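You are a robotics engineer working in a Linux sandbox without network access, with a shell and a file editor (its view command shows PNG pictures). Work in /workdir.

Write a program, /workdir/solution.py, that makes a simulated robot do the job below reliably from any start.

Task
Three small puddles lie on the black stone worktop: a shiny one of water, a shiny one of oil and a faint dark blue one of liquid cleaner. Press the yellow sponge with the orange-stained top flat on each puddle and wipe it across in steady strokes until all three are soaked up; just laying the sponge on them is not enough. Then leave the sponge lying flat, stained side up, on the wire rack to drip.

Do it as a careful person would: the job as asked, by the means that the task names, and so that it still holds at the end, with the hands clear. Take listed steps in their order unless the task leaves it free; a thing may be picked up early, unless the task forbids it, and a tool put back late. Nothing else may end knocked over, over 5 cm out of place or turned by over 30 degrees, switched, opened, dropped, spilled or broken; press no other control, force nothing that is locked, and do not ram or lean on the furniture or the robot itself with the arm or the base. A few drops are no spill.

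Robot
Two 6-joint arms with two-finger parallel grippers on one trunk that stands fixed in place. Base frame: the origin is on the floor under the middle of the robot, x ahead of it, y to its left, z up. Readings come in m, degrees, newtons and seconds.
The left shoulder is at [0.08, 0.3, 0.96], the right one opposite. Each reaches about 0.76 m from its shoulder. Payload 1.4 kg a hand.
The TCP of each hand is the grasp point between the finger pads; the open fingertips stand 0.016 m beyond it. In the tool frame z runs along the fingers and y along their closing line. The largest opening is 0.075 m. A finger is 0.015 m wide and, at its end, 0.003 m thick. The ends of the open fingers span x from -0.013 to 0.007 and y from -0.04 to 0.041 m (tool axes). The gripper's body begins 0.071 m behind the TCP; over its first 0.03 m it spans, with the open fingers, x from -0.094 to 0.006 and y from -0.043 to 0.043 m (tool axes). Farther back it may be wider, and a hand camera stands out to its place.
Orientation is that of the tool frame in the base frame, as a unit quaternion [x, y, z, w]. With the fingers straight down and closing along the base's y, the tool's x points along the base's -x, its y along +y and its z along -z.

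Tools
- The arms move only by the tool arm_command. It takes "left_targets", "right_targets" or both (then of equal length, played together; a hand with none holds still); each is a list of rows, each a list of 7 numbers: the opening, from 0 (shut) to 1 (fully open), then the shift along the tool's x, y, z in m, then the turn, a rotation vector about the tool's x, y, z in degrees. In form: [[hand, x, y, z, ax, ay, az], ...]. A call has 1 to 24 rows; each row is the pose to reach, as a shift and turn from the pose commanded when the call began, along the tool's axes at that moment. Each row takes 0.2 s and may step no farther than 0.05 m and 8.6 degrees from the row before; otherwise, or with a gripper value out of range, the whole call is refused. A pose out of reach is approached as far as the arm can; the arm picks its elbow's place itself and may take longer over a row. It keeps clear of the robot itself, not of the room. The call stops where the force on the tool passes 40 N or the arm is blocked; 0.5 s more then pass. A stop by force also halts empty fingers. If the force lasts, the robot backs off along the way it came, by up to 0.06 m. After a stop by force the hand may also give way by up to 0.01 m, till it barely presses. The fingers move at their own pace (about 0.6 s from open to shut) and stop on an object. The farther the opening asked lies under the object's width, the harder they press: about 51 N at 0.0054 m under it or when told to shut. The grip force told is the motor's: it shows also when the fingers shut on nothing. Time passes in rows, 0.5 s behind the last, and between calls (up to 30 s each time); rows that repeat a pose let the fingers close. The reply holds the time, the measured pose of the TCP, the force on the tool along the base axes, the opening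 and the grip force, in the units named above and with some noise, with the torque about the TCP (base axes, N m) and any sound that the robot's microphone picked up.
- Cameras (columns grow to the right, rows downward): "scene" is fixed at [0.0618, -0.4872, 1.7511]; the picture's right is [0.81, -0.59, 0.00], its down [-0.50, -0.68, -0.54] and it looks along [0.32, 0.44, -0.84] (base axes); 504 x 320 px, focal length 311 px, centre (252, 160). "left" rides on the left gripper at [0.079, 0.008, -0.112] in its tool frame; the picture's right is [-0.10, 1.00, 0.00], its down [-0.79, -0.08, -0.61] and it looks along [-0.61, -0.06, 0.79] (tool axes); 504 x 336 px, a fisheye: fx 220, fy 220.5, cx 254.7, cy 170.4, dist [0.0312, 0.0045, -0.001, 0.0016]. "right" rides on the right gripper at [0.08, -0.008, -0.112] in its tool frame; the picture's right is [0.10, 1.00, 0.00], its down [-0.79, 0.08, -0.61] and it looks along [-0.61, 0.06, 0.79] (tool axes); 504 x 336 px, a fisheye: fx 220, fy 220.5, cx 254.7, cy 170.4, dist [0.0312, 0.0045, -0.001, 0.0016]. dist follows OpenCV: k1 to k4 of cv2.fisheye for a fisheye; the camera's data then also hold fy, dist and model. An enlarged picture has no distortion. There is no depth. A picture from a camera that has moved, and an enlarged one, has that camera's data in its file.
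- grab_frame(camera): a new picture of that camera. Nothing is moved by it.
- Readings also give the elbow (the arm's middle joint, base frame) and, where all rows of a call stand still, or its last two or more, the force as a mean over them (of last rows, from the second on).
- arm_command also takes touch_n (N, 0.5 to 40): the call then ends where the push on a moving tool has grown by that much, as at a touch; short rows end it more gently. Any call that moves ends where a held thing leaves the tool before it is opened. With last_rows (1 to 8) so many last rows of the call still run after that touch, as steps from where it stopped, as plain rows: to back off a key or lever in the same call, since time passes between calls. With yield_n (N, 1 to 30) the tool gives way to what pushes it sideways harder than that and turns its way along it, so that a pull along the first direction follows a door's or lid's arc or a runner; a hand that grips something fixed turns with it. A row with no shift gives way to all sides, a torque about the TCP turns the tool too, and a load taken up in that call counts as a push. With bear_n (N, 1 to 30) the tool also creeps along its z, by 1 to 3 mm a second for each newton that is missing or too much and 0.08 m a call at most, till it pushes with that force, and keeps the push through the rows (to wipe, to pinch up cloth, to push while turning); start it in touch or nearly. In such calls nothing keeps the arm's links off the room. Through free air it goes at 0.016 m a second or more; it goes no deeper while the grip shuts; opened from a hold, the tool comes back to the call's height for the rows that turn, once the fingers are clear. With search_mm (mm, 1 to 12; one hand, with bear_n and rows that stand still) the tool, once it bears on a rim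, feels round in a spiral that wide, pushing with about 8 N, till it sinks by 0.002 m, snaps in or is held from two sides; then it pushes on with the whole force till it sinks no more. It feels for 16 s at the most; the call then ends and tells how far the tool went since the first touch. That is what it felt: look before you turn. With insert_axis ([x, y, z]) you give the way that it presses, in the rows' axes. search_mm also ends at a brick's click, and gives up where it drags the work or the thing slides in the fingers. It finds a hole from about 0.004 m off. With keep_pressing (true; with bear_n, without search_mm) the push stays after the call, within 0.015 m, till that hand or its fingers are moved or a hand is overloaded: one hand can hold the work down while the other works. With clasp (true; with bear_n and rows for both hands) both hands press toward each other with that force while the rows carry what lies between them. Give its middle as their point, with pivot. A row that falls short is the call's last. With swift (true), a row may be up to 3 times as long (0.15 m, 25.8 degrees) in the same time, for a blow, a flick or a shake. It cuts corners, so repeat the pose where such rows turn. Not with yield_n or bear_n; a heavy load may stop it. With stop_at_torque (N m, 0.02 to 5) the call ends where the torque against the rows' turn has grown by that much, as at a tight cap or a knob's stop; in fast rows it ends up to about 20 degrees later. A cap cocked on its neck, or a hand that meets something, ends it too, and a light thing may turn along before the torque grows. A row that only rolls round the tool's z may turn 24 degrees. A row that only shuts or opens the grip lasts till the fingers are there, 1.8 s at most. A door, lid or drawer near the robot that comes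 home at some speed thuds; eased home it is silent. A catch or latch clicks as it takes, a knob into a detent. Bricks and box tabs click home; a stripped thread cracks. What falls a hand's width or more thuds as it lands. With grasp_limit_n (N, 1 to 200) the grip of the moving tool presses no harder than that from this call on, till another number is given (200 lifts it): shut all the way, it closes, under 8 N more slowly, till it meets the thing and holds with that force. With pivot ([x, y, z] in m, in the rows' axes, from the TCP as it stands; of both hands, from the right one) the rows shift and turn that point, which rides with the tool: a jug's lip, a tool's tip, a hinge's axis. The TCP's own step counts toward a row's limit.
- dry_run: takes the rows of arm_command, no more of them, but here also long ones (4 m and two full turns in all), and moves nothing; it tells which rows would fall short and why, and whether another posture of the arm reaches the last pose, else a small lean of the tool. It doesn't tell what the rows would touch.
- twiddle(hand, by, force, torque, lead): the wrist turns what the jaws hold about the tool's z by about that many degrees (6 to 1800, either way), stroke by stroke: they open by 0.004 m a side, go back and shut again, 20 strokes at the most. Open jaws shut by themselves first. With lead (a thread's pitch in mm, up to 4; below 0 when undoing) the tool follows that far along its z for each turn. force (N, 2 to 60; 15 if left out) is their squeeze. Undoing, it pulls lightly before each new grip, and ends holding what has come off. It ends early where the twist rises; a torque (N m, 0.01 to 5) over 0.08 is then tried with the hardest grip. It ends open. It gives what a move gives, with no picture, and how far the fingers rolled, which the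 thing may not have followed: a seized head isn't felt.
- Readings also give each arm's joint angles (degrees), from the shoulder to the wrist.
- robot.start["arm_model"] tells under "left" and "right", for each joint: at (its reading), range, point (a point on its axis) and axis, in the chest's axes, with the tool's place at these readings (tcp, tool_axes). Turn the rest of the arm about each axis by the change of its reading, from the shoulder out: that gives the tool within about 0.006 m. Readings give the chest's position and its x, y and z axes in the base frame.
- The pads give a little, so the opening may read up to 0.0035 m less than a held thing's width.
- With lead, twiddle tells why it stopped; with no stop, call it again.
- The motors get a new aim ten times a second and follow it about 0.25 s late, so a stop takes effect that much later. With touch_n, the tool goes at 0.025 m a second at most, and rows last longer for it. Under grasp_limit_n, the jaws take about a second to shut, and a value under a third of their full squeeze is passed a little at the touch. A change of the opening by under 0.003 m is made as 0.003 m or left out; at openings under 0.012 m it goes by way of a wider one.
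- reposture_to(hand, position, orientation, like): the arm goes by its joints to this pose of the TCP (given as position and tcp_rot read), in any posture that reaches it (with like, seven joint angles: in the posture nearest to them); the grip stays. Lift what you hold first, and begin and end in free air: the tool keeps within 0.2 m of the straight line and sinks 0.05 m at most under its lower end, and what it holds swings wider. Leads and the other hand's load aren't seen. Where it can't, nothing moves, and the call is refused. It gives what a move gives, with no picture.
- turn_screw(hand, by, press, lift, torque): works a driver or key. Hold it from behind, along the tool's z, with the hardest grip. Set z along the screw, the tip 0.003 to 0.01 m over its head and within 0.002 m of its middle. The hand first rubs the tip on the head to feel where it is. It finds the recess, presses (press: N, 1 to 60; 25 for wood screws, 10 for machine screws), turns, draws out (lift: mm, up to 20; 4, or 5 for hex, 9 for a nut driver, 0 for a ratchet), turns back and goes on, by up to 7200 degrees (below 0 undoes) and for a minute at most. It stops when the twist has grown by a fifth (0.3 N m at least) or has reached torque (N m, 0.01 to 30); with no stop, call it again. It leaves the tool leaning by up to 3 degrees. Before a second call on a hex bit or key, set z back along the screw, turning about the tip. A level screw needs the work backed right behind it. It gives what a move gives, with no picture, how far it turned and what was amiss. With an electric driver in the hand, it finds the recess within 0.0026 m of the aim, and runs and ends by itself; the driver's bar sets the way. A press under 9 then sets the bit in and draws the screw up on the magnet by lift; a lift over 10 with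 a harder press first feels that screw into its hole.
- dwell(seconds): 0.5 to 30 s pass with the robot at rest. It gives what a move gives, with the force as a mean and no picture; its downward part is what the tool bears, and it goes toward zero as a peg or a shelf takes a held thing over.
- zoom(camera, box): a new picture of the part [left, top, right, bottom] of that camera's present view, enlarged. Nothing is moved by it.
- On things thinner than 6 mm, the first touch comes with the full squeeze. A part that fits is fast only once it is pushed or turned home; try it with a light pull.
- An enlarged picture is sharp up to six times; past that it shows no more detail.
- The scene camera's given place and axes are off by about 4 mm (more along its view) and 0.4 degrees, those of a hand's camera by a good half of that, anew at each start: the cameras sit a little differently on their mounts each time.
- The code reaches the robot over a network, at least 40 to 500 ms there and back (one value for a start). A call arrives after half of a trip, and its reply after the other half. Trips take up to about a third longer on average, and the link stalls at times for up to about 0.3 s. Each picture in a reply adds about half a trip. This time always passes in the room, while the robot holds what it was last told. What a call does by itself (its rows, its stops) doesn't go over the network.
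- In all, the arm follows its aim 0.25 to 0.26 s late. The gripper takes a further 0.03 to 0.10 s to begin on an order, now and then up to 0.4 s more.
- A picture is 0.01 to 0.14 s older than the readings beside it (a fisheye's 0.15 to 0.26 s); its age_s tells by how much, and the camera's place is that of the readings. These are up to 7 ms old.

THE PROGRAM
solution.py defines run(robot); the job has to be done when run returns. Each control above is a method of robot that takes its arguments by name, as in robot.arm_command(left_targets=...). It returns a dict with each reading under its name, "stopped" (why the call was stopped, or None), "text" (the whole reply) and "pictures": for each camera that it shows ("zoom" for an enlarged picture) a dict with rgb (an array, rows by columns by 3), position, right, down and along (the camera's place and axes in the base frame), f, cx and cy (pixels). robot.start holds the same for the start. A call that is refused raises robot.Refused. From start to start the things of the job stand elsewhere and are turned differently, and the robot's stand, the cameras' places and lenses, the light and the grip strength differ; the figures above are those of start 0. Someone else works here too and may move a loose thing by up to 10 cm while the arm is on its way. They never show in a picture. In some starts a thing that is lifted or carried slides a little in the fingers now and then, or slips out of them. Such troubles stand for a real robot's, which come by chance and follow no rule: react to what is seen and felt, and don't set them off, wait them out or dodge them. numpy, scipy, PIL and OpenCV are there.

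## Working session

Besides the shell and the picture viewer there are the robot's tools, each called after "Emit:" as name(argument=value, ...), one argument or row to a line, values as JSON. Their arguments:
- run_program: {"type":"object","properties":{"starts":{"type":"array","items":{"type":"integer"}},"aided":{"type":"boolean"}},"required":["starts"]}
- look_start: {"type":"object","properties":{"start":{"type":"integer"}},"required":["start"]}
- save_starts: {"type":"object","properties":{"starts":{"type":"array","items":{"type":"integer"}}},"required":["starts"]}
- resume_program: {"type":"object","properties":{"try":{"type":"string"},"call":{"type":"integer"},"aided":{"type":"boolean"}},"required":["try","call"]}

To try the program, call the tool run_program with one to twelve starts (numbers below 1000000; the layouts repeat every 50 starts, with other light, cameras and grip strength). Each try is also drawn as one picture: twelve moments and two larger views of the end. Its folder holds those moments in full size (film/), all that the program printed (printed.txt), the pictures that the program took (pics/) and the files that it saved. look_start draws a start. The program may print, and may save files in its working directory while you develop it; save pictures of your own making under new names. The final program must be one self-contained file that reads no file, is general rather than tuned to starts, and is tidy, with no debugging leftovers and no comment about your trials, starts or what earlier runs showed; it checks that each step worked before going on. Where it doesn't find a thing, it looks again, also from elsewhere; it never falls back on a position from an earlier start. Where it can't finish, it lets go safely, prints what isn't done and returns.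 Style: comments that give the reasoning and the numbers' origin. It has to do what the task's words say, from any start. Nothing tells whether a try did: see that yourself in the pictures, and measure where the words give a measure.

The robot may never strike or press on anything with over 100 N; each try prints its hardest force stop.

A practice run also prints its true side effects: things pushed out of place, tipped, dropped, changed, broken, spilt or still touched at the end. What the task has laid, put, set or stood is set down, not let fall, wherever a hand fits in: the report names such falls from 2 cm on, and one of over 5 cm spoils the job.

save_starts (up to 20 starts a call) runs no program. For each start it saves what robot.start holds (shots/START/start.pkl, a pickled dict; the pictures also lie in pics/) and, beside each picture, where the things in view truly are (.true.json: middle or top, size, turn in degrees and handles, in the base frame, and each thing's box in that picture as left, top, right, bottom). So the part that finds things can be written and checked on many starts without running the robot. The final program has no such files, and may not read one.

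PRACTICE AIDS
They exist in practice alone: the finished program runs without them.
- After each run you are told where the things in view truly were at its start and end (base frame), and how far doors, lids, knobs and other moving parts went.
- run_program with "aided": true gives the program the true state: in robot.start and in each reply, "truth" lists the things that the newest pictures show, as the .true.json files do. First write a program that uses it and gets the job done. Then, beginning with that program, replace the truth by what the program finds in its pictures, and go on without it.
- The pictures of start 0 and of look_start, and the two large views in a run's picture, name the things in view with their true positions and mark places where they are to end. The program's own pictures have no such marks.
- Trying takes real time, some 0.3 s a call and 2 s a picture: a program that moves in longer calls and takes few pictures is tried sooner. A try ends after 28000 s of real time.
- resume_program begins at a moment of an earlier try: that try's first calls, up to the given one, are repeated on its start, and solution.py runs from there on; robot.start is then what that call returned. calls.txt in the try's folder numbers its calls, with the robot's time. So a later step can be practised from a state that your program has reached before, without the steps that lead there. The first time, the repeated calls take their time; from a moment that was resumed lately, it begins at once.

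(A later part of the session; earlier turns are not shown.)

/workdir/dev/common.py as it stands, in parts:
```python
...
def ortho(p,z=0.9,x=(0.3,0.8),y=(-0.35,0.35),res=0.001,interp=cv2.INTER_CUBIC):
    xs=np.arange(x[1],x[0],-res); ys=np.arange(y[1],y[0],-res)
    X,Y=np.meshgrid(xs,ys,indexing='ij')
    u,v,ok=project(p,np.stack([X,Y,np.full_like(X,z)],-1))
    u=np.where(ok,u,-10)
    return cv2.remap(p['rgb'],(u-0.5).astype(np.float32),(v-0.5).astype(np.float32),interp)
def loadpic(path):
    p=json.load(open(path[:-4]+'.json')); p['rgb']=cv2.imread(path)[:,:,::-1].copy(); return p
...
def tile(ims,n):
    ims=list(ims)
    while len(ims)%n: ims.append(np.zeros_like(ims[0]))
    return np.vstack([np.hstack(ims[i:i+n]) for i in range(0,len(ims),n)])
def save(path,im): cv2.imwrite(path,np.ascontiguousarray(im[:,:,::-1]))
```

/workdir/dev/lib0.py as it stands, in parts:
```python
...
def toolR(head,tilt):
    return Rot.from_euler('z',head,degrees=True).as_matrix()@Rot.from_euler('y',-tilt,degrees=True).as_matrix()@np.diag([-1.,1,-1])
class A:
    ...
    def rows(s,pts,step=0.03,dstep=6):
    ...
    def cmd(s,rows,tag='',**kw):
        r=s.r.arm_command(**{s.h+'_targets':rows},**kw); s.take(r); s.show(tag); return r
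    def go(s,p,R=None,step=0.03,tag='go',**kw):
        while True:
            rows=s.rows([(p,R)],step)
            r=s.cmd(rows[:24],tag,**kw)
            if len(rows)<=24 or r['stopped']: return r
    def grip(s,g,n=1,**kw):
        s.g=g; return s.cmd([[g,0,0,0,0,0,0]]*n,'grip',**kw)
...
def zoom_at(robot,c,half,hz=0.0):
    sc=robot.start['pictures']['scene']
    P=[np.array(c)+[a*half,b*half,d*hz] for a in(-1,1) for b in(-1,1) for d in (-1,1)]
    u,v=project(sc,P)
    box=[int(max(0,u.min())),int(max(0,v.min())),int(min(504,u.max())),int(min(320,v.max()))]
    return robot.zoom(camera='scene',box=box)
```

Emit:
run_program(
  starts=[10],
  aided=true,
)

```text
start 10: the program ran to its end; ended at 9 s after 12 calls; force stops 0; side effects: none; picture: runs/005_start10/film.png
truly, at the start (base frame, m): sponge middle [0.581, -0.049, 0.917]; drying rack top [0.6, 0.16, 0.918], turned 0.0 degrees; drying rack middle [0.6, 0.16, 0.909], turned 0.0 degrees
truly, at the end (base frame, m): sponge middle [0.581, -0.049, 0.917]; drying rack top [0.6, 0.16, 0.918], turned 0.0 degrees; empty portion cup middle [0.71, -0.205, 0.917], turned -90.0 degrees; top left island unit drawer middle [0.567, -0.04, 0.769], slid to 0.0 (shut 0.0, open 0.475); drying rack middle [0.6, 0.16, 0.909], turned 0.0 degrees; empty portion cup middle [0.795, -0.22, 0.917], turned -90.0 degrees; cup of orange wash middle [0.729, -0.332, 0.917], turned -90.0 degrees; second left island unit drawer middle [0.567, -0.04, 0.628], slid to 0.0 (shut 0.0, open 0.475); cup of rose wash middle [0.85, -0.316, 0.917], turned -90.0 degrees; cup with dried pink paint middle [0.82, -0.384, 0.917], turned -90.0 degrees
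truly, parts that move: top left island unit drawer slides from 0 (shut) to 475 (open) mm: 0 at the start, 0 to 0 on the way, 0 at the end; second left island unit drawer slides from 0 (shut) to 475 (open) mm: 0 at the start, 0 to 0 on the way, 0 at the end
9 m and 0.0 degrees; no clear posture reaches the last pose from here; it does with the tool turned by [8.0, -11.0, 7.0] degrees about the base axes)', 'truth': [{'name': 'sponge', 'centre': [0.581, -0.049, 0.917], 'corners': [[0.629, -0.025, 0.904], [0.54, -0.014, 0.904], [0.533, -0.073, 0.918], [0.622, -0.084, 0.929]], 'top_z': 0.932}, {'name': 'drying rack', 'top': [0.6, 0.16, 0.918], 'size': [0.36, 0.24], 'yaw': 0.0}, {'name': 'empty portion cup', 'centre': [0.71, -0.205, 0.917], 'size': [0.061, 0.059, 0.033], 'yaw': -90.0, 'tilt': 0, 'foot_top_z': [0.9, 0.933]}, {'name': 'top left island unit drawer', 'centre': [0.567, -0.04, 0.769], 'handles': [[0.336, -0.04, 0.787]], 'moves': 'slides', 'axis': [-1.0, 0.0, 0.0], 'now': 0.0, 'shut_open': [0.0, 0.475]}, {'name': 'drying rack', 'centre': [0.6, 0.16, 0.909], 'size': [0.38, 0.26, 0.018], 'yaw': 0.0, 'tilt': 0, 'foot_top_z': [0.9, 0.918]}, {'name': 'empty portion cup', 'centre': [0.795, -0.22, 0.917], 'size': [0.061, 0.059, 0.033], 'yaw': -90.0, 'tilt': 0, 'foot_top_z': [0.9, 0.933]}, {'name': 'cup of orange wash', 'centre': [0.729, -0.332, 0.917], 'size': [0.061, 0.059, 0.033], 'yaw': -90.0, 'tilt': 0, 'foot_top_z': [0.9, 0.933]}, {'name': 'second left island unit drawer', 'centre': [0.567, -0.04, 0.628], 'handles': [[0.336, -0.04, 0.645]], 'moves': 'slides', 'axis': [-1.0, 0.0, 0.0], 'now': 0.0, 'shut_open': [0.0, 0.475]}, {'name': 'cup of rose wash', 'centre': [0.85, -0.316, 0.917], 'size': [0.061, 0.059, 0.033], 'yaw': -90.0, 'tilt': 0, 'foot_top_z': [0.9, 0.933]},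 {'name': 'cup with dried pink paint', 'centre': [0.82, -0.384, 0.917], 'size': [0.061, 0.059, 0.033], 'yaw': -90.0, 'tilt': 0, 'foot_top_z': [0.9, 0.933]}], 'pictures': {}}
clock: 8.9
left_position: [0.3064, 0.3005, 1.033]
left_tcp_rot: [0.005, 1.0, 0.005, 0.003]
left_wrist_force: [-0.3, -0.1, 0.4]
left_mean force: [-0.09, -0.2, 0.15]
left_moment: [-0.02, 0.0, 0.0]
left_grip_width: 0.0751
left_gripper_force: 0.1
left_joint angles: [0.3, 4.8, 0.0, 87.4, 87.5, 90.6, -0.3]
left_elbow: [0.1019, 0.3, 1.223]
right_position: [0.5302, -0.0807, 1.0053]
right_tcp_rot: [0.0, 0.923, 0.001, 0.384]
right_wrist_force: [0.5, -0.9, 1.9]
right_mean force: [0.47, -0.21, 1.82]
right_moment: [-0.01, 0.04, 0.05]
right_grip_width: 0.0751
right_gripper_force: 0.1
right_joint angles: [29.8, 27.3, 0.0, 73.2, 38.4, 110.6, 22.0]
right_elbow: [0.1819, -0.2299, 1.1951]
chest position: [0.0, -0.0002, 0.9601]
chest axes: [[1.0, 0.0, 0.0], [0.0, 1.0, 0.0], [0.0, 0.0, 1.0]]
```

```bash
cd /workdir/runs/005_start10; ls . pics film; cut -c1-420 printed.txt | grep -v '^left_\|^right_\|^chest'; cat calls.txt | cut -c1-200
```

```text
.:
calls.txt
film
film.png
pics
printed.txt
solution.py

film:
00_0s.png
01_0s.png
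02_0s.png
03_6s.png
04_6s.png
05_6s.png
06_6s.png
07_6s.png
08_6s.png
09_9s.png
10_9s.png
11_9s.png

pics:
000_left.json
000_left.png
000_right.json
000_right.png
000_scene.json
000_scene.png
001_zoom.json
001_zoom.png
004_right.json
004_right.png
005_zoom.json
005_zoom.png
009_zoom.json
009_zoom.png
010_right.json
010_right.png
011_zoom.json
011_zoom.png
['Refused', 'start']
2.366210460662842 2.76 times; it has an f, cx and cy of its own {'position': array([ 1.0822, -0.6215,  1.5134]), 'right': array([0.5918, 0.8061, 0.    ]), 'down': array([ 0.4058, -0.298 , -0.864 ]), 'along': array([-0.6965,  0.5113, -0.5035]), 'f': 1212.7, 'cx': 108.6, 'cy': -46.9, 'age_s': 0.07} (320, 504, 3) ['stopped', 'text', '2.76 times; it has an f, cx and cy of its own', 'truth', 'pictures']
go         t=2.3 p=[ 0.357  -0.3014  1.0781] tilt=19.4 head=19.9 lean=-0.0 F=[-4.5 -1.2 -6. ] M=[-0.01, 0.02, 0.09] w=0.0751 gf=0.0 q=[-1.2, 1.7, 0.0, 79.7, 80.4, 83.2, -20.0] stop=None pics=[]
4.070608139038086
clock: 2.3
right joints allow a turn about the tool's z of: [150.0, -100.0]
go         t=4.7 p=[ 0.5012 -0.1012  1.0838] tilt=40.3 head=10.3 lean=0.0 F=[4.4 1.2 4. ] M=[-0.06, 0.13, 0.1] w=0.0751 gf=0.0 q=[26.7, 25.4, 0.0, 55.4, 60.0, 100.5, 12.7] stop=None pics=[]
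go         t=5.8 p=[ 0.5014 -0.0988  1.0817] tilt=40.5 head=10.1 lean=0.2 F=[5.4 1.8 5.2] M=[-0.05, 0.09, 0.04] w=0.0751 gf=0.1 q=[27.0, 25.4, 0.0, 56.1, 59.3, 100.9, 13.2] stop=None pics=[]
go         t=7.0 p=[ 0.5307 -0.0806  1.0064] tilt=45.3 head=0.0 lean=0.1 F=[3.1 1.1 3.5] M=[-0.08, 0.11, 0.04] w=0.0751 gf=0.0 q=[29.8, 27.3, 0.0, 73.0, 38.5, 110.6, 22.0] stop=None pics=[]
{'position': array([ 0.3947, -0.0893,  1.0277]), 'right': array([-0.0681,  0.9952, -0.0698]), 'down': array([0.1189, 0.0776, 0.9898]), 'along': array([ 0.9906,  0.0592, -0.1237]), 'f': 449.7, 'cx': 265.6, 'cy': 397.0, 'age_s': 0.259} (504, 504, 3)
{'stopped': None, 'text': 'right hand would fall short: row 5 (row 5: the arm is stretched; short by 0.009 m and 0.0 degrees; no clear posture reaches the last pose from here; it does with the tool turned by [8.0, -11.0, 7.0] degrees about the base axes)', 'right hand would fall short': 'row 5 (row 5: the arm is stretched; short by 0.009 m and 0.0 degrees; no clear posture reaches the last pose from here; it does wit
clock: 8.9
1 0.1 s zoom
2 2.3 s arm_command
3 4.7 s arm_command
4 4.7 s grab_frame
5 4.8 s zoom
6 5.8 s arm_command
7 7.0 s arm_command
8 7.0 s zoom
9 7.1 s grab_frame
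10 7.2 s zoom
11 7.4 s dry_run
12 8.9 s dwell
```

```bash
cd /workdir/runs/005_start10/pics; python3 -c "
import cv2,numpy as np
def L(f):
    im=cv2.imread(f); o=np.zeros((504,504,3),np.uint8); o[:im.shape[0],:im.shape[1]]=im; return o
a=[L(f) for f in ['001_zoom.png','005_zoom.png','009_zoom.png','004_right.png','010_right.png','011_zoom.png']]
cv2.imwrite('/workdir/view/a.png',np.vstack([np.hstack(a[:3]),np.hstack(a[3:])]))"
```

```text
(no output)
```

View /workdir/view/a.png

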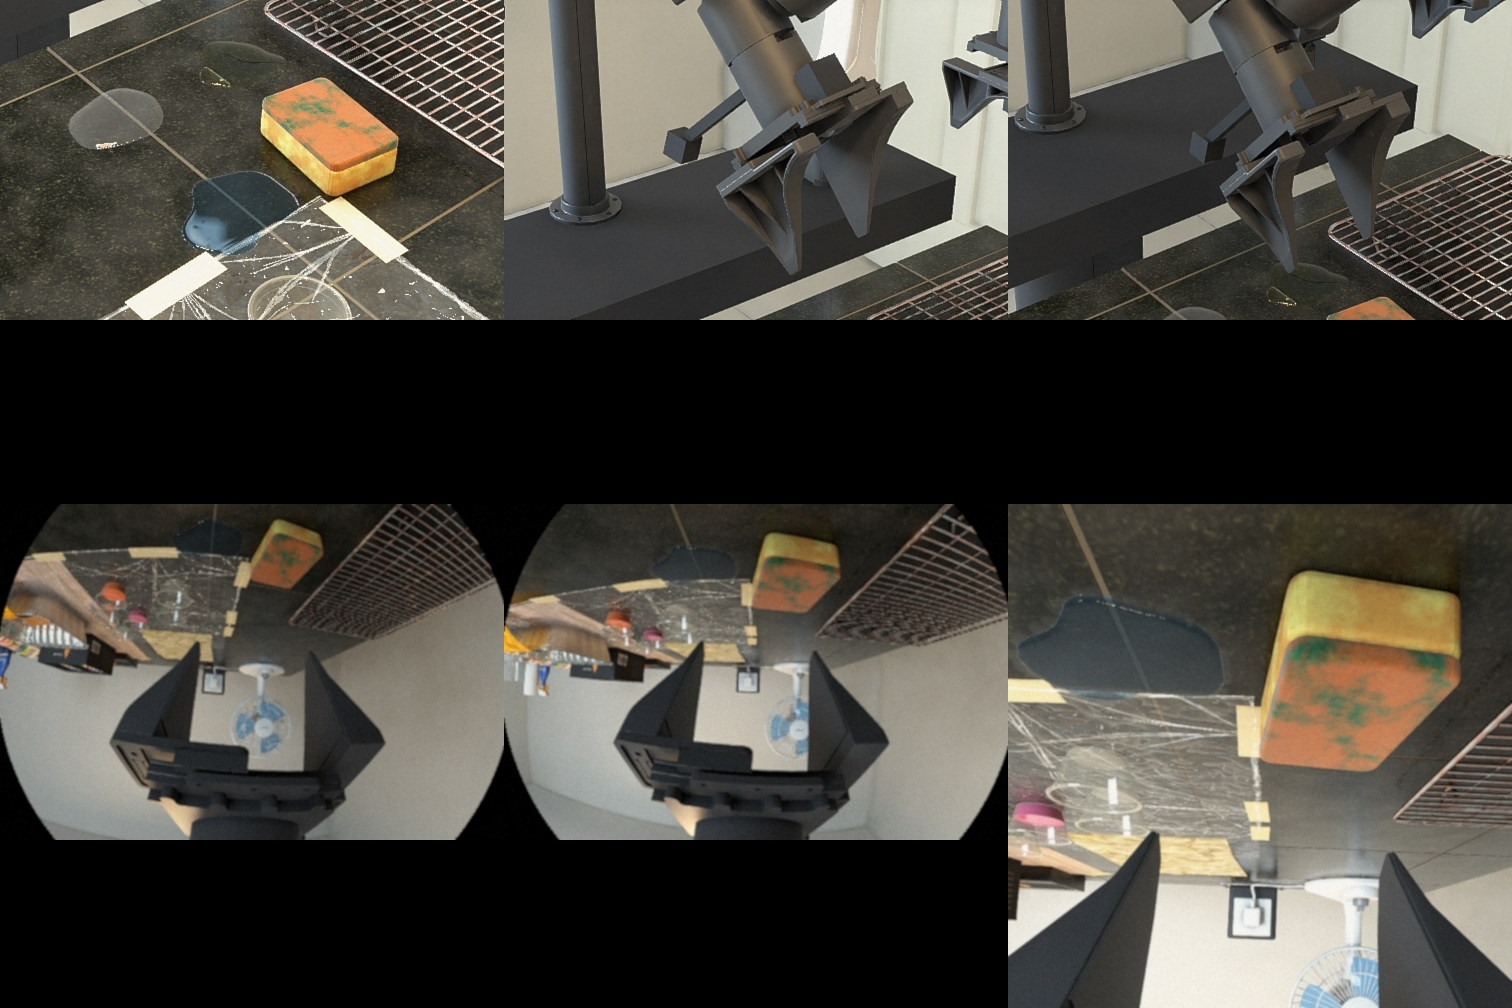

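```bash
cd /workdir/dev; cat >> lib0.py <<'EOF'
def tr(r,name='sponge'):
    for t in r.get('truth',[]):
        if t['name']==name and 'centre' in t: return t
def sponge_pose(t):
    c=np.array(t['corners'])[:,:2]; e=c[0]-c[1]; f=c[1]-c[2]
    if np.linalg.norm(f)>np.linalg.norm(e): e=f
    h=np.degrees(np.arctan2(e[1],e[0])); h=(h+60)%180-60
    return np.array(t['centre']),h
def look(robot,a,half=0.07,c=None):
    r=zoom_at(robot,a.p if c is None else c,half,0.02); t=tr(r)
    if t: print('   truth',t['centre'],round(sponge_pose(t)[1],1),t['top_z'],[c[2] for c in t['corners']],'rel',np.round(np.array(t['centre'])-a.p,4))
    return r
EOF
cat > e2.py <<'EOF'
def run(robot):
    a=A(robot,'right')
    c,h=sponge_pose(tr(robot.start)); R=toolR(h,42)
    a.go([0.36,-0.3,1.06],toolR(20,20))
    a.go(c+[0,0,0.06],R)
    a.go(c+[0,0,0.045],R)
    robot.grab_frame(camera='right')
    a.go(c+[0,0,0.012],R,step=0.01)
    look(robot,a)
    for k in range(6):
        a.go(a.p+[0,0,-0.004],step=0.002)
    look(robot,a)
    robot.grab_frame(camera='right')
    a.go([c[0],c[1],a.p[2]+0.012],R,step=0.005)
    look(robot,a)
    a.grip(0.0,grasp_limit_n=10)
    look(robot,a)
    a.grip(0.0,grasp_limit_n=25)
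    look(robot,a)
    robot.grab_frame(camera='right')
    a.go(a.p+[0,0,0.05],step=0.02)
    look(robot,a)
    W=np.array([0.462,-0.15,0])
    a.go(W+[0,-0.04,0.96],R)
    a.go(W+[0,-0.04,0.935],R,step=0.01)
    look(robot,a)
    ax=lambda:[float(v) for v in a.R.T@[0,0,-1]]
    r=a.cmd([[0,0,0,0,0,0,0]]*10,'bear',bear_n=6,insert_axis=ax()); print(r['text'][:300])
    look(robot,a)
    z=a.p[2]
    r=a.cmd(a.rows([(a.p+[0,0.08,0],None),(a.p,None)],step=0.01),'wipe',bear_n=6,insert_axis=ax()); print(r['text'][:300])
    look(robot,a)
    a.go(a.p+[0,-0.1,0.08])
    look(robot,a,0.14,(0.53,-0.08,0.9))
EOF
cat lib0.py e2.py > ../solution.py
cat > sheet.py <<'EOF'
import sys,glob,cv2,numpy as np,os
# sheet.py RUN [cols] [scale] [pattern...]
d=sorted(glob.glob(f'/workdir/runs/{sys.argv[1]}*'))[0]
n=int(sys.argv[2]) if len(sys.argv)>2 else 4
sc=float(sys.argv[3]) if len(sys.argv)>3 else 0.75
pats=sys.argv[4:] or ['*']
fs=sorted({f for p in pats for f in glob.glob(f'{d}/pics/{p}.png') if not os.path.basename(f).startswith('000')})
ims=[]
for f in fs:
    im=cv2.imread(f); s=min(504/im.shape[1],336/im.shape[0]); im=cv2.resize(im,None,fx=s,fy=s,interpolation=cv2.INTER_AREA)
    o=np.zeros((336,504,3),np.uint8); o[:im.shape[0],:im.shape[1]]=im
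    o=cv2.resize(o,None,fx=sc,fy=sc,interpolation=cv2.INTER_AREA)
    cv2.putText(o,os.path.basename(f)[:-4],(3,14),0,0.5,(0,255,255),1); ims.append(o)
while len(ims)%n: ims.append(np.zeros_like(ims[0]))
cv2.imwrite('/workdir/view/a.png',np.vstack([np.hstack(ims[i:i+n]) for i in range(0,len(ims),n)]))
EOF
```

```text
(no output)
```

Emit:
run_program(
  starts=[10],
  aided=true,
)

```text
start 10: the program ran to its end; ended at 33 s after 32 calls; force stops 0; side effects: sponge is still touched; picture: runs/006_start10/film.png
truly, at the start (base frame, m): sponge middle [0.581, -0.049, 0.917]; drying rack top [0.6, 0.16, 0.918], turned 0.0 degrees; drying rack middle [0.6, 0.16, 0.909], turned 0.0 degrees
truly, at the end (base frame, m): sponge middle [0.471, -0.279, 0.959]; drying rack top [0.6, 0.16, 0.918], turned 0.0 degrees; empty portion cup middle [0.71, -0.205, 0.917], turned -90.0 degrees; cup of orange wash middle [0.729, -0.332, 0.917], turned -90.0 degrees; top left island unit drawer middle [0.567, -0.04, 0.769], slid to 0.0 (shut 0.0, open 0.475); empty portion cup middle [0.795, -0.22, 0.917], turned -90.0 degrees; drying rack middle [0.6, 0.16, 0.909], turned 0.0 degrees; cup with dried pink paint middle [0.82, -0.384, 0.917], turned -90.0 degrees; cup of rose wash middle [0.85, -0.316, 0.917], turned -90.0 degrees; second left island unit drawer middle [0.567, -0.04, 0.628], slid to 0.0 (shut 0.0, open 0.475); middle island unit drawer middle [0.567, -0.65, 0.768], slid to 0.0 (shut 0.0, open 0.475)
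truly, parts that move: top left island unit drawer slides from 0 (shut) to 475 (open) mm: 0 at the start, 0 to 0 on the way, 0 at the end; second left island unit drawer slides from 0 (shut) to 475 (open) mm: 0 at the start, 0 to 0 on the way, 0 at the end; third left island unit drawer slides from 0 (shut) to 475 (open) mm: 0 at the start, 0 to 0 on the way, 0 at the end; middle island unit drawer slides from 0 (shut) to 475 (open) mm: 0 at the start, 0 to 0 on the way, 0 at the end
=-6.9 lean=0.3 F=[7.9 5.  1.7] M=[0.01, 0.07, -0.01] w=0.0305 gf=11.8 q=[30.6, 48.6, 0.0, 54.7, 40.6, 114.0, 29.7] stop=None pics=[]
   truth [0.583, -0.043, 0.919] -9.9 0.937 [0.907, 0.907, 0.908, 0.907] rel [ 0.0015  0.0043 -0.0048]
go         t=21.6 p=[ 0.5805 -0.0489  0.9788] tilt=42.5 head=-6.9 lean=0.6 F=[4.1 2.4 3. ] M=[-0.12, 0.07, -0.04] w=0.0213 gf=20.4 q=[30.4, 50.3, 0.0, 39.2, 54.2, 113.7, 29.7] stop=None pics=[]
   truth [0.582, -0.043, 0.971] -10.0 0.992 [0.963, 0.961, 0.96, 0.962] rel [ 0.0015  0.0059 -0.0078]
go         t=23.6 p=[ 0.4624 -0.1875  0.956 ] tilt=41.2 head=-7.1 lean=-0.4 F=[4.5 3.  1.4] M=[-0.05, 0.07, -0.06] w=0.0205 gf=22.4 q=[20.7, 8.2, 0.0, 107.7, 26.5, 108.2, 21.4] stop=None pics=[]
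go         t=24.8 p=[ 0.4615 -0.1897  0.9359] tilt=42.2 head=-6.9 lean=0.3 F=[2.1 2.2 2.4] M=[-0.03, 0.08, -0.02] w=0.0205 gf=22.2 q=[20.3, 8.0, 0.0, 113.1, 19.9, 107.6, 20.9] stop=None pics=[]
   truth [0.464, -0.186, 0.93] -10.0 0.951 [0.921, 0.92, 0.919, 0.92] rel [ 0.0025  0.0037 -0.0059]
bear       t=27.5 p=[ 0.4668 -0.1887  0.9227] tilt=44.2 head=-6.8 lean=1.2 F=[-0.7 -0.3  4.9] M=[-0.01, 0.06, 0.0] w=0.0205 gf=23.0 q=[20.1, 8.7, 0.0, 116.6, 13.4, 107.6, 20.7] stop=None pics=[]
clock: 27.5
left_position: [0.3064, 0.3004, 1.033]
left_tcp_rot: [0.005, 1.0, 0.005, 0.003]
left_wrist_force: [0.6, -1.5, -0.2]
left_mean force: [0.07, -0.1, 0.03]
left_moment: [-0.02, 0.01, -0.01]
left_grip_width: 0.0751
left_gripper_force: 0.1
left_joint angles: [0.3, 4.8, 0.0, 87.4, 87.5, 90.6, -
   truth [0.469, -0.185, 0.919] -9.8 0.939 [0.91, 0.909, 0.909, 0.909] rel [ 0.0022  0.0037 -0.0037]
wipe       t=31.4 p=[ 0.4869 -0.1627  0.9172] tilt=49.8 head=-4.7 lean=7.0 F=[2.7 4.7 6.2] M=[0.05, 0.06, -0.09] w=0.0208 gf=23.4 q=[21.3, 11.2, 0.0, 118.9, 1.9, 105.1, 22.4] stop=None pics=[]
clock: 31.4
left_position: [0.3064, 0.3004, 1.033]
left_tcp_rot: [0.005, 1.0, 0.005, 0.003]
left_wrist_force: [1.2, -0.5, -0.4]
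left_moment: [0.02, 0.03, 0.02]
left_grip_width: 0.0751
left_gripper_force: 0.2
left_joint angles: [0.3, 4.8, 0.0, 87.4, 87.5, 90.6, -0.3]
left_elbow: [0.1019, 0.3, 1.223]

   truth [0.489, -0.154, 0.918] -12.1 0.94 [0.915, 0.915, 0.927, 0.93] rel [0.0021 0.0087 0.0008]
go         t=33.1 p=[ 0.4681 -0.2804  0.9656] tilt=41.8 head=-6.9 lean=0.3 F=[ 0.5 -0.4 -4. ] M=[0.0, -0.12, 0.0] w=0.0205 gf=22.0 q=[4.8, 3.4, 0.0, 111.5, 23.8, 97.5, 8.9] stop=None pics=[]
   truth [0.471, -0.279, 0.959] -10.7 0.98 [0.95, 0.949, 0.95, 0.949] rel [ 0.0029  0.0014 -0.0066]
```

```bash
cd /workdir; grep -v '^left_\|^right_\|^chest' runs/006_start10/printed.txt | cut -c1-210 | head -24; python3 dev/sheet.py 006 4 0.8
```

```text
go         t=2.0 p=[ 0.3565 -0.3016  1.0589] tilt=19.4 head=20.0 lean=0.2 F=[-3.6 -1.2 -4.6] M=[-0.01, 0.01, 0.09] w=0.0751 gf=0.0 q=[-1.3, 0.1, 0.0, 86.0, 75.8, 82.9, -20.2] stop=None pics=[]
go         t=5.0 p=[ 0.5874 -0.0493  0.9873] tilt=43.2 head=-6.9 lean=0.5 F=[8.8 5.6 4.9] M=[-0.05, 0.1, 0.02] w=0.0751 gf=0.0 q=[30.1, 53.5, 0.0, 31.6, 57.8, 114.0, 29.1] stop=None pics=[]
go         t=5.8 p=[ 0.5778 -0.0498  0.9464] tilt=40.4 head=-7.3 lean=-1.1 F=[6.4 3.6 0.8] M=[-0.04, 0.12, 0.1] w=0.0751 gf=0.2 q=[30.6, 51.4, 0.0, 43.6, 51.6, 114.2, 30.1] stop=None pics=[]
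go         t=6.9 p=[ 0.5827 -0.0476  0.9313] tilt=42.2 head=-7.2 lean=0.1 F=[10.5  6.2  2.2] M=[-0.05, 0.06, -0.03] w=0.0751 gf=0.0 q=[30.5, 49.4, 0.0, 51.6, 43.3, 114.2, 29.8] stop=None pics=[]
   truth [0.581, -0.049, 0.917] -7.0 0.932 [0.904, 0.904, 0.918, 0.929] rel [-0.0017 -0.0014 -0.0143]
go         t=8.2 p=[ 0.5825 -0.048   0.9272] tilt=42.1 head=-7.3 lean=-0.0 F=[5.7 3.6 1.7] M=[-0.03, 0.02, 0.0] w=0.0751 gf=0.0 q=[30.5, 49.3, 0.0, 52.6, 42.5, 114.2, 29.8] stop=None pics=[]
go         t=9.4 p=[ 0.5821 -0.0477  0.9233] tilt=42.2 head=-7.1 lean=0.0 F=[6.  4.2 1.4] M=[0.01, 0.08, -0.02] w=0.0751 gf=0.1 q=[30.6, 49.2, 0.0, 53.8, 41.4, 114.2, 29.8] stop=None pics=[]
go         t=10.6 p=[ 0.5821 -0.0475  0.92  ] tilt=42.2 head=-7.1 lean=0.0 F=[4.9 3.6 1.2] M=[-0.01, 0.05, -0.04] w=0.0751 gf=0.0 q=[30.6, 49.1, 0.0, 54.6, 40.5, 114.2, 29.8] stop=None pics=[]
go         t=11.8 p=[ 0.5824 -0.0475  0.9176] tilt=42.3 head=-7.2 lean=0.1 F=[3.7 1.5 0.5] M=[-0.03, 0.06, 0.0] w=0.0751 gf=0.1 q=[30.6, 49.1, 0.0, 55.3, 39.8, 114.2, 29.8] stop=None pics=[]
go         t=13.0 p=[ 0.5823 -0.0474  0.9148] tilt=42.4 head=-7.1 lean=0.2 F=[6.8 2.9 1.5] M=[0.0, 0.07, -0.01] w=0.0751 gf=0.1 q=[30.6, 49.0, 0.0, 56.1, 38.9, 114.2, 29.8] stop=None pics=[]
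go         t=14.2 p=[ 0.583  -0.0486  0.9143] tilt=42.7 head=-7.2 lean=0.1 F=[8.9 6.2 5. ] M=[-0.09, 0.14, -0.12] w=0.0751 gf=0.0 q=[30.5, 48.8, 0.0, 56.8, 38.3, 114.4, 29.7] stop=None pics=[]
   truth [0.581, -0.049, 0.917] -7.0 0.932 [0.904, 0.904, 0.918, 0.929] rel [-0.002  -0.0004  0.0027]
go         t=15.6 p=[ 0.5806 -0.0472  0.9193] tilt=42.1 head=-7.0 lean=0.1 F=[ 0.6 -0.6 -2.1] M=[0.02, -0.11, 0.0] w=0.0751 gf=0.0 q=[30.6, 48.9, 0.0, 55.2, 40.3, 114.1, 29.7] stop=None pics=[]
   truth [0.581, -0.049, 0.917] -7.0 0.932 [0.904, 0.904, 0.918, 0.929] rel [ 0.0004 -0.0018 -0.0023]
grip       t=18.3 p=[ 0.5811 -0.0476  0.9211] tilt=42.0 head=-6.9 lean=0.3 F=[5.8 3.4 0.8] M=[-0.03, 0.05, -0.07] w=0.0467 gf=6.5 q=[30.5, 48.8, 0.0, 54.8, 40.6, 113.9, 29.8] stop=None pics=[]
   truth [0.582, -0.044, 0.917] -9.2 0.934 [0.905, 0.905, 0.905, 0.904] rel [ 0.0009  0.0036 -0.0041]
grip       t=19.9 p=[ 0.5815 -0.0473  0.9238] tilt=42.3 head=-6.9 lean=0.3 F=[7.9 5.  1.7] M=[0.01, 0.07, -0.01] w=0.0305 gf=11.8 q=[30.6, 48.6, 0.0, 54.7, 40.6, 114.0, 29.7] stop=None pics=[]
   truth [0.583, -0.043, 0.919] -9.9 0.937 [0.907, 0.907, 0.908, 0.907] rel [ 0.0015  0.0043 -0.0048]
go         t=21.6 p=[ 0.5805 -0.0489  0.9788] tilt=42.5 head=-6.9 lean=0.6 F=[4.1 2.4 3. ] M=[-0.12, 0.07, -0.04] w=0.0213 gf=20.4 q=[30.4, 50.3, 0.0, 39.2, 54.2, 113.7, 29.7] stop=None pics=[]
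   truth [0.582, -0.043, 0.971] -10.0 0.992 [0.963, 0.961, 0.96, 0.962] rel [ 0.0015  0.0059 -0.0078]
go         t=23.6 p=[ 0.4624 -0.1875  0.956 ] tilt=41.2 head=-7.1 lean=-0.4 F=[4.5 3.  1.4] M=[-0.05, 0.07, -0.06] w=0.0205 gf=22.4 q=[20.7, 8.2, 0.0, 107.7, 26.5, 108.2, 21.4] stop=None pics=[]
go         t=24.8 p=[ 0.4615 -0.1897  0.9359] tilt=42.2 head=-6.9 lean=0.3 F=[2.1 2.2 2.4] M=[-0.03, 0.08, -0.02] w=0.0205 gf=22.2 q=[20.3, 8.0, 0.0, 113.1, 19.9, 107.6, 20.9] stop=None pics=[]
   truth [0.464, -0.186, 0.93] -10.0 0.951 [0.921, 0.92, 0.919, 0.92] rel [ 0.0025  0.0037 -0.0059]
bear       t=27.5 p=[ 0.4668 -0.1887  0.9227] tilt=44.2 head=-6.8 lean=1.2 F=[-0.7 -0.3  4.9] M=[-0.01, 0.06, 0.0] w=0.0205 gf=23.0 q=[20.1, 8.7, 0.0, 116.6, 13.4, 107.6, 20.7] stop=None pics=[]
```

View /workdir/view/a.png

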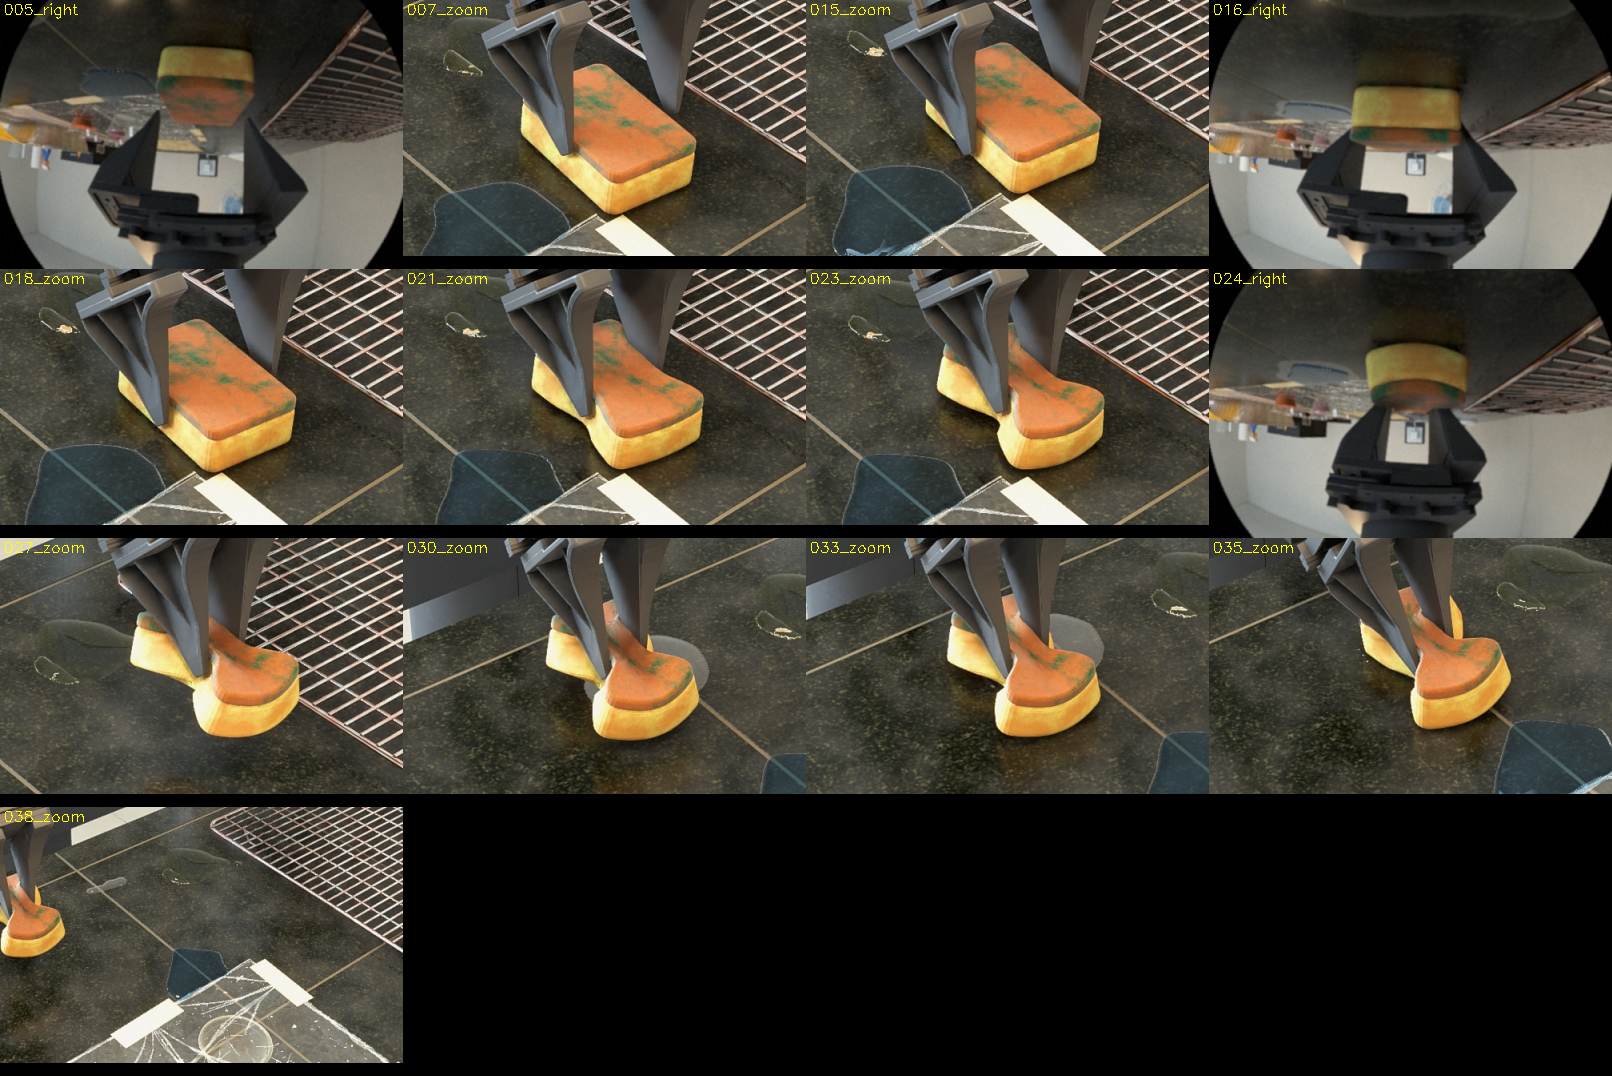

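```bash
cd /workdir/dev; python3 -c "
from common import *
a=loadpic('../runs/005_start10/pics/001_zoom.png'); b=loadpic('../runs/006_start10/pics/038_zoom.png')
ims=[np.clip(ortho(p,x=(0.38,0.70),y=(-0.24,0.08),res=0.0005)*2.0,0,255).astype(np.uint8) for p in (a,b)]
save('../view/a.png',tile(ims,2))"
```

```text
(no output)
```

View /workdir/view/a.png

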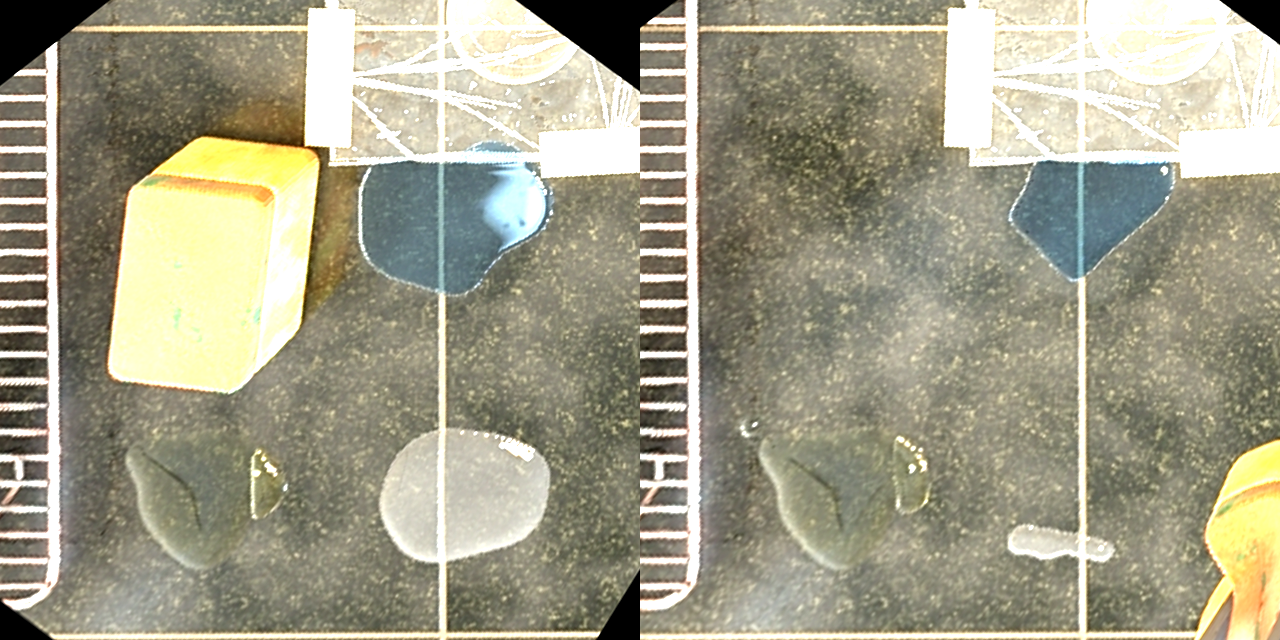

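```bash
cd /workdir/dev; cat > e3.py <<'EOF'
def run(robot):
    a=A(robot,'right')
    c,h=sponge_pose(tr(robot.start)); R=toolR(h,35)
    V=lambda:zoom_at(robot,(0.53,-0.08,0.9),0.14)
    V()
    a.go([0.36,-0.3,1.06],toolR(20,20))
    a.go(c+[0,0,0.06],R)
    a.go(c+[0,0,0.045],R)
    a.go(c+[0,0,0.005],R,step=0.01)
    V()
    a.grip(0.0,grasp_limit_n=10)
    a.grip(0.0,5)
    a.grip(0.0,5)
    look(robot,a)
    a.go(a.p+[0,0,0.03],step=0.02)
    R=toolR(0,35)
    ax=lambda:[float(v) for v in a.R.T@[0,0,-1]]
    def stroke(p0,p1,n,step=0.01):
        a.go([*p0,0.945],R)
        a.go([*p0,0.928],R,step=0.01)
        a.cmd([[0,0,0,0,0,0,0]]*10,'bear',bear_n=n,insert_axis=ax())
        look(robot,a)
        a.cmd(a.rows([([*p1,a.p[2]],None)],step=step),'wipe',bear_n=n,insert_axis=ax())
        look(robot,a)
        a.go(a.p+[0,0,0.03])
        a.go([0.42,-0.3,0.95],R)
        V()
    stroke((0.49,-0.17),(0.43,-0.17),1)
    stroke((0.43,-0.13),(0.49,-0.13),3)
    stroke((0.49,-0.04),(0.43,-0.04),3)
    stroke((0.57,-0.17),(0.57,-0.12),3)
    robot.dwell(seconds=20)
    V()
EOF
cat lib0.py e3.py > ../solution.py
```

```text
(no output)
```

Emit:
run_program(
  starts=[10],
  aided=true,
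)

```text
start 10: the program ran to its end; ended at 81 s after 49 calls; force stops 0; side effects: sponge tipped; sponge is still touched; picture: runs/007_start10/film.png
truly, at the start (base frame, m): sponge middle [0.581, -0.049, 0.917]; drying rack top [0.6, 0.16, 0.918], turned 0.0 degrees; drying rack middle [0.6, 0.16, 0.909], turned 0.0 degrees
truly, at the end (base frame, m): sponge middle [0.421, -0.296, 0.963]; drying rack top [0.6, 0.16, 0.918], turned 0.0 degrees; empty portion cup middle [0.71, -0.205, 0.917], turned -90.0 degrees; cup of orange wash middle [0.729, -0.332, 0.917], turned -90.0 degrees; top left island unit drawer middle [0.567, -0.04, 0.769], slid to 0.0 (shut 0.0, open 0.475); drying rack middle [0.6, 0.16, 0.909], turned 0.0 degrees; empty portion cup middle [0.795, -0.22, 0.917], turned -90.0 degrees; cup with dried pink paint middle [0.82, -0.384, 0.917], turned -90.0 degrees; middle island unit drawer middle [0.567, -0.65, 0.768], slid to 0.0 (shut 0.0, open 0.475); cup of rose wash middle [0.85, -0.316, 0.917], turned -90.0 degrees; second left island unit drawer middle [0.567, -0.04, 0.628], slid to 0.0 (shut 0.0, open 0.475)
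truly, parts that move: top left island unit drawer slides from 0 (shut) to 475 (open) mm: 0 at the start, 0 to 0 on the way, 0 at the end; second left island unit drawer slides from 0 (shut) to 475 (open) mm: 0 at the start, 0 to 0 on the way, 0 at the end; third left island unit drawer slides from 0 (shut) to 475 (open) mm: 0 at the start, 0 to 0 on the way, 0 at the end; middle island unit drawer slides from 0 (shut) to 475 (open) mm: 0 at the start, 0 to 0 on the way, 0 at the end
.934 ] tilt=35.4 head=-0.0 lean=0.4 F=[-1.9 -1.8  1.9] M=[-0.06, 0.1, 0.06] w=0.027 gf=6.6 q=[35.1, 33.1, 0.0, 75.7, 40.9, 109.3, 29.9] stop=None pics=[]
bear       t=43.0 p=[ 0.4911 -0.0391  0.9137] tilt=35.5 head=-0.1 lean=-0.1 F=[-1.1 -1.   3.5] M=[0.03, -0.04, -0.03] w=0.0273 gf=6.6 q=[35.2, 33.8, 0.0, 79.2, 36.8, 109.7, 30.0] stop=None pics=[]
   truth [0.488, -0.036, 0.934] -3.0 0.967 [0.916, 0.913, 0.951, 0.914] rel [-0.0031  0.0031  0.0203]
wipe       t=45.1 p=[ 0.4515 -0.0342  0.9136] tilt=39.8 head=-1.3 lean=1.9 F=[6.7 3.8 2.7] M=[-0.06, 0.04, 0.06] w=0.027 gf=6.4 q=[39.4, 24.5, 0.0, 95.0, 27.4, 113.4, 34.4] stop=None pics=[]
   truth [0.448, -0.033, 0.934] -3.5 0.969 [0.921, 0.949, 0.947, 0.917] rel [-0.0035  0.0012  0.0204]
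go         t=46.2 p=[ 0.4327 -0.0424  0.9198] tilt=34.5 head=-0.5 lean=-1.3 F=[-2.1 -2.9 -2.9] M=[0.01, -0.12, 0.01] w=0.027 gf=6.9 q=[39.7, 24.4, 0.0, 91.3, 37.3, 112.3, 34.4] stop=None pics=[]
go         t=48.5 p=[ 0.4229 -0.2955  0.9514] tilt=35.3 head=0.1 lean=0.9 F=[ 3.   0.8 -0.9] M=[0.05, -0.08, -0.09] w=0.027 gf=6.6 q=[0.3, -1.6, 0.0, 117.0, 29.3, 89.3, 0.7] stop=None pics=[]
go         t=50.6 p=[ 0.5663 -0.172   0.9481] tilt=35.3 head=0.3 lean=0.3 F=[-10.1  -4.3  -4.4] M=[0.03, -0.08, 0.07] w=0.027 gf=6.5 q=[15.9, 34.6, 0.0, 70.8, 40.2, 98.8, 13.0] stop=None pics=[]
go         t=51.8 p=[ 0.5703 -0.1699  0.9298] tilt=34.9 head=-0.1 lean=0.0 F=[-4.8 -2.6 -0.9] M=[-0.01, -0.02, 0.05] w=0.027 gf=6.6 q=[16.1, 36.5, 0.0, 71.7, 38.0, 99.1, 13.4] stop=None pics=[]
bear       t=54.4 p=[ 0.571  -0.1704  0.9135] tilt=35.4 head=-0.2 lean=0.1 F=[6.1 2.4 5.4] M=[-0.06, 0.15, -0.05] w=0.0273 gf=6.6 q=[16.1, 36.7, 0.0, 75.3, 33.7, 99.3, 13.4] stop=None pics=[]
   truth [0.569, -0.168, 0.934] -3.0 0.966 [0.916, 0.913, 0.951, 0.954] rel [-0.002   0.0024  0.0205]
wipe       t=56.8 p=[ 0.5718 -0.1505  0.913 ] tilt=37.0 head=-3.1 lean=-4.5 F=[-8.5 -7.5  4.8] M=[-0.06, 0.09, -0.01] w=0.0251 gf=7.8 q=[20.3, 39.3, 0.0, 71.4, 36.1, 107.2, 16.7] stop=None pics=[]
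   truth [0.57, -0.15, 0.934] -6.1 0.968 [0.955, 0.95, 0.915, 0.917] rel [-0.0018  0.0005  0.021 ]
go         t=57.9 p=[ 0.5706 -0.1232  0.9293] tilt=36.0 head=0.0 lean=-0.3 F=[-8.2 -3.4 -1. ] M=[-0.05, -0.09, 0.01] w=0.0254 gf=9.4 q=[21.6, 39.8, 0.0, 66.7, 39.6, 102.8, 17.6] stop=None pics=[]
go         t=60.1 p=[ 0.4235 -0.2959  0.9439] tilt=34.2 head=-0.3 lean=0.2 F=[3.  2.3 2.5] M=[-0.04, -0.02, -0.05] w=0.0254 gf=9.7 q=[0.7, -0.2, 0.0, 116.9, 29.1, 90.4, 0.9] stop=None pics=[]
```

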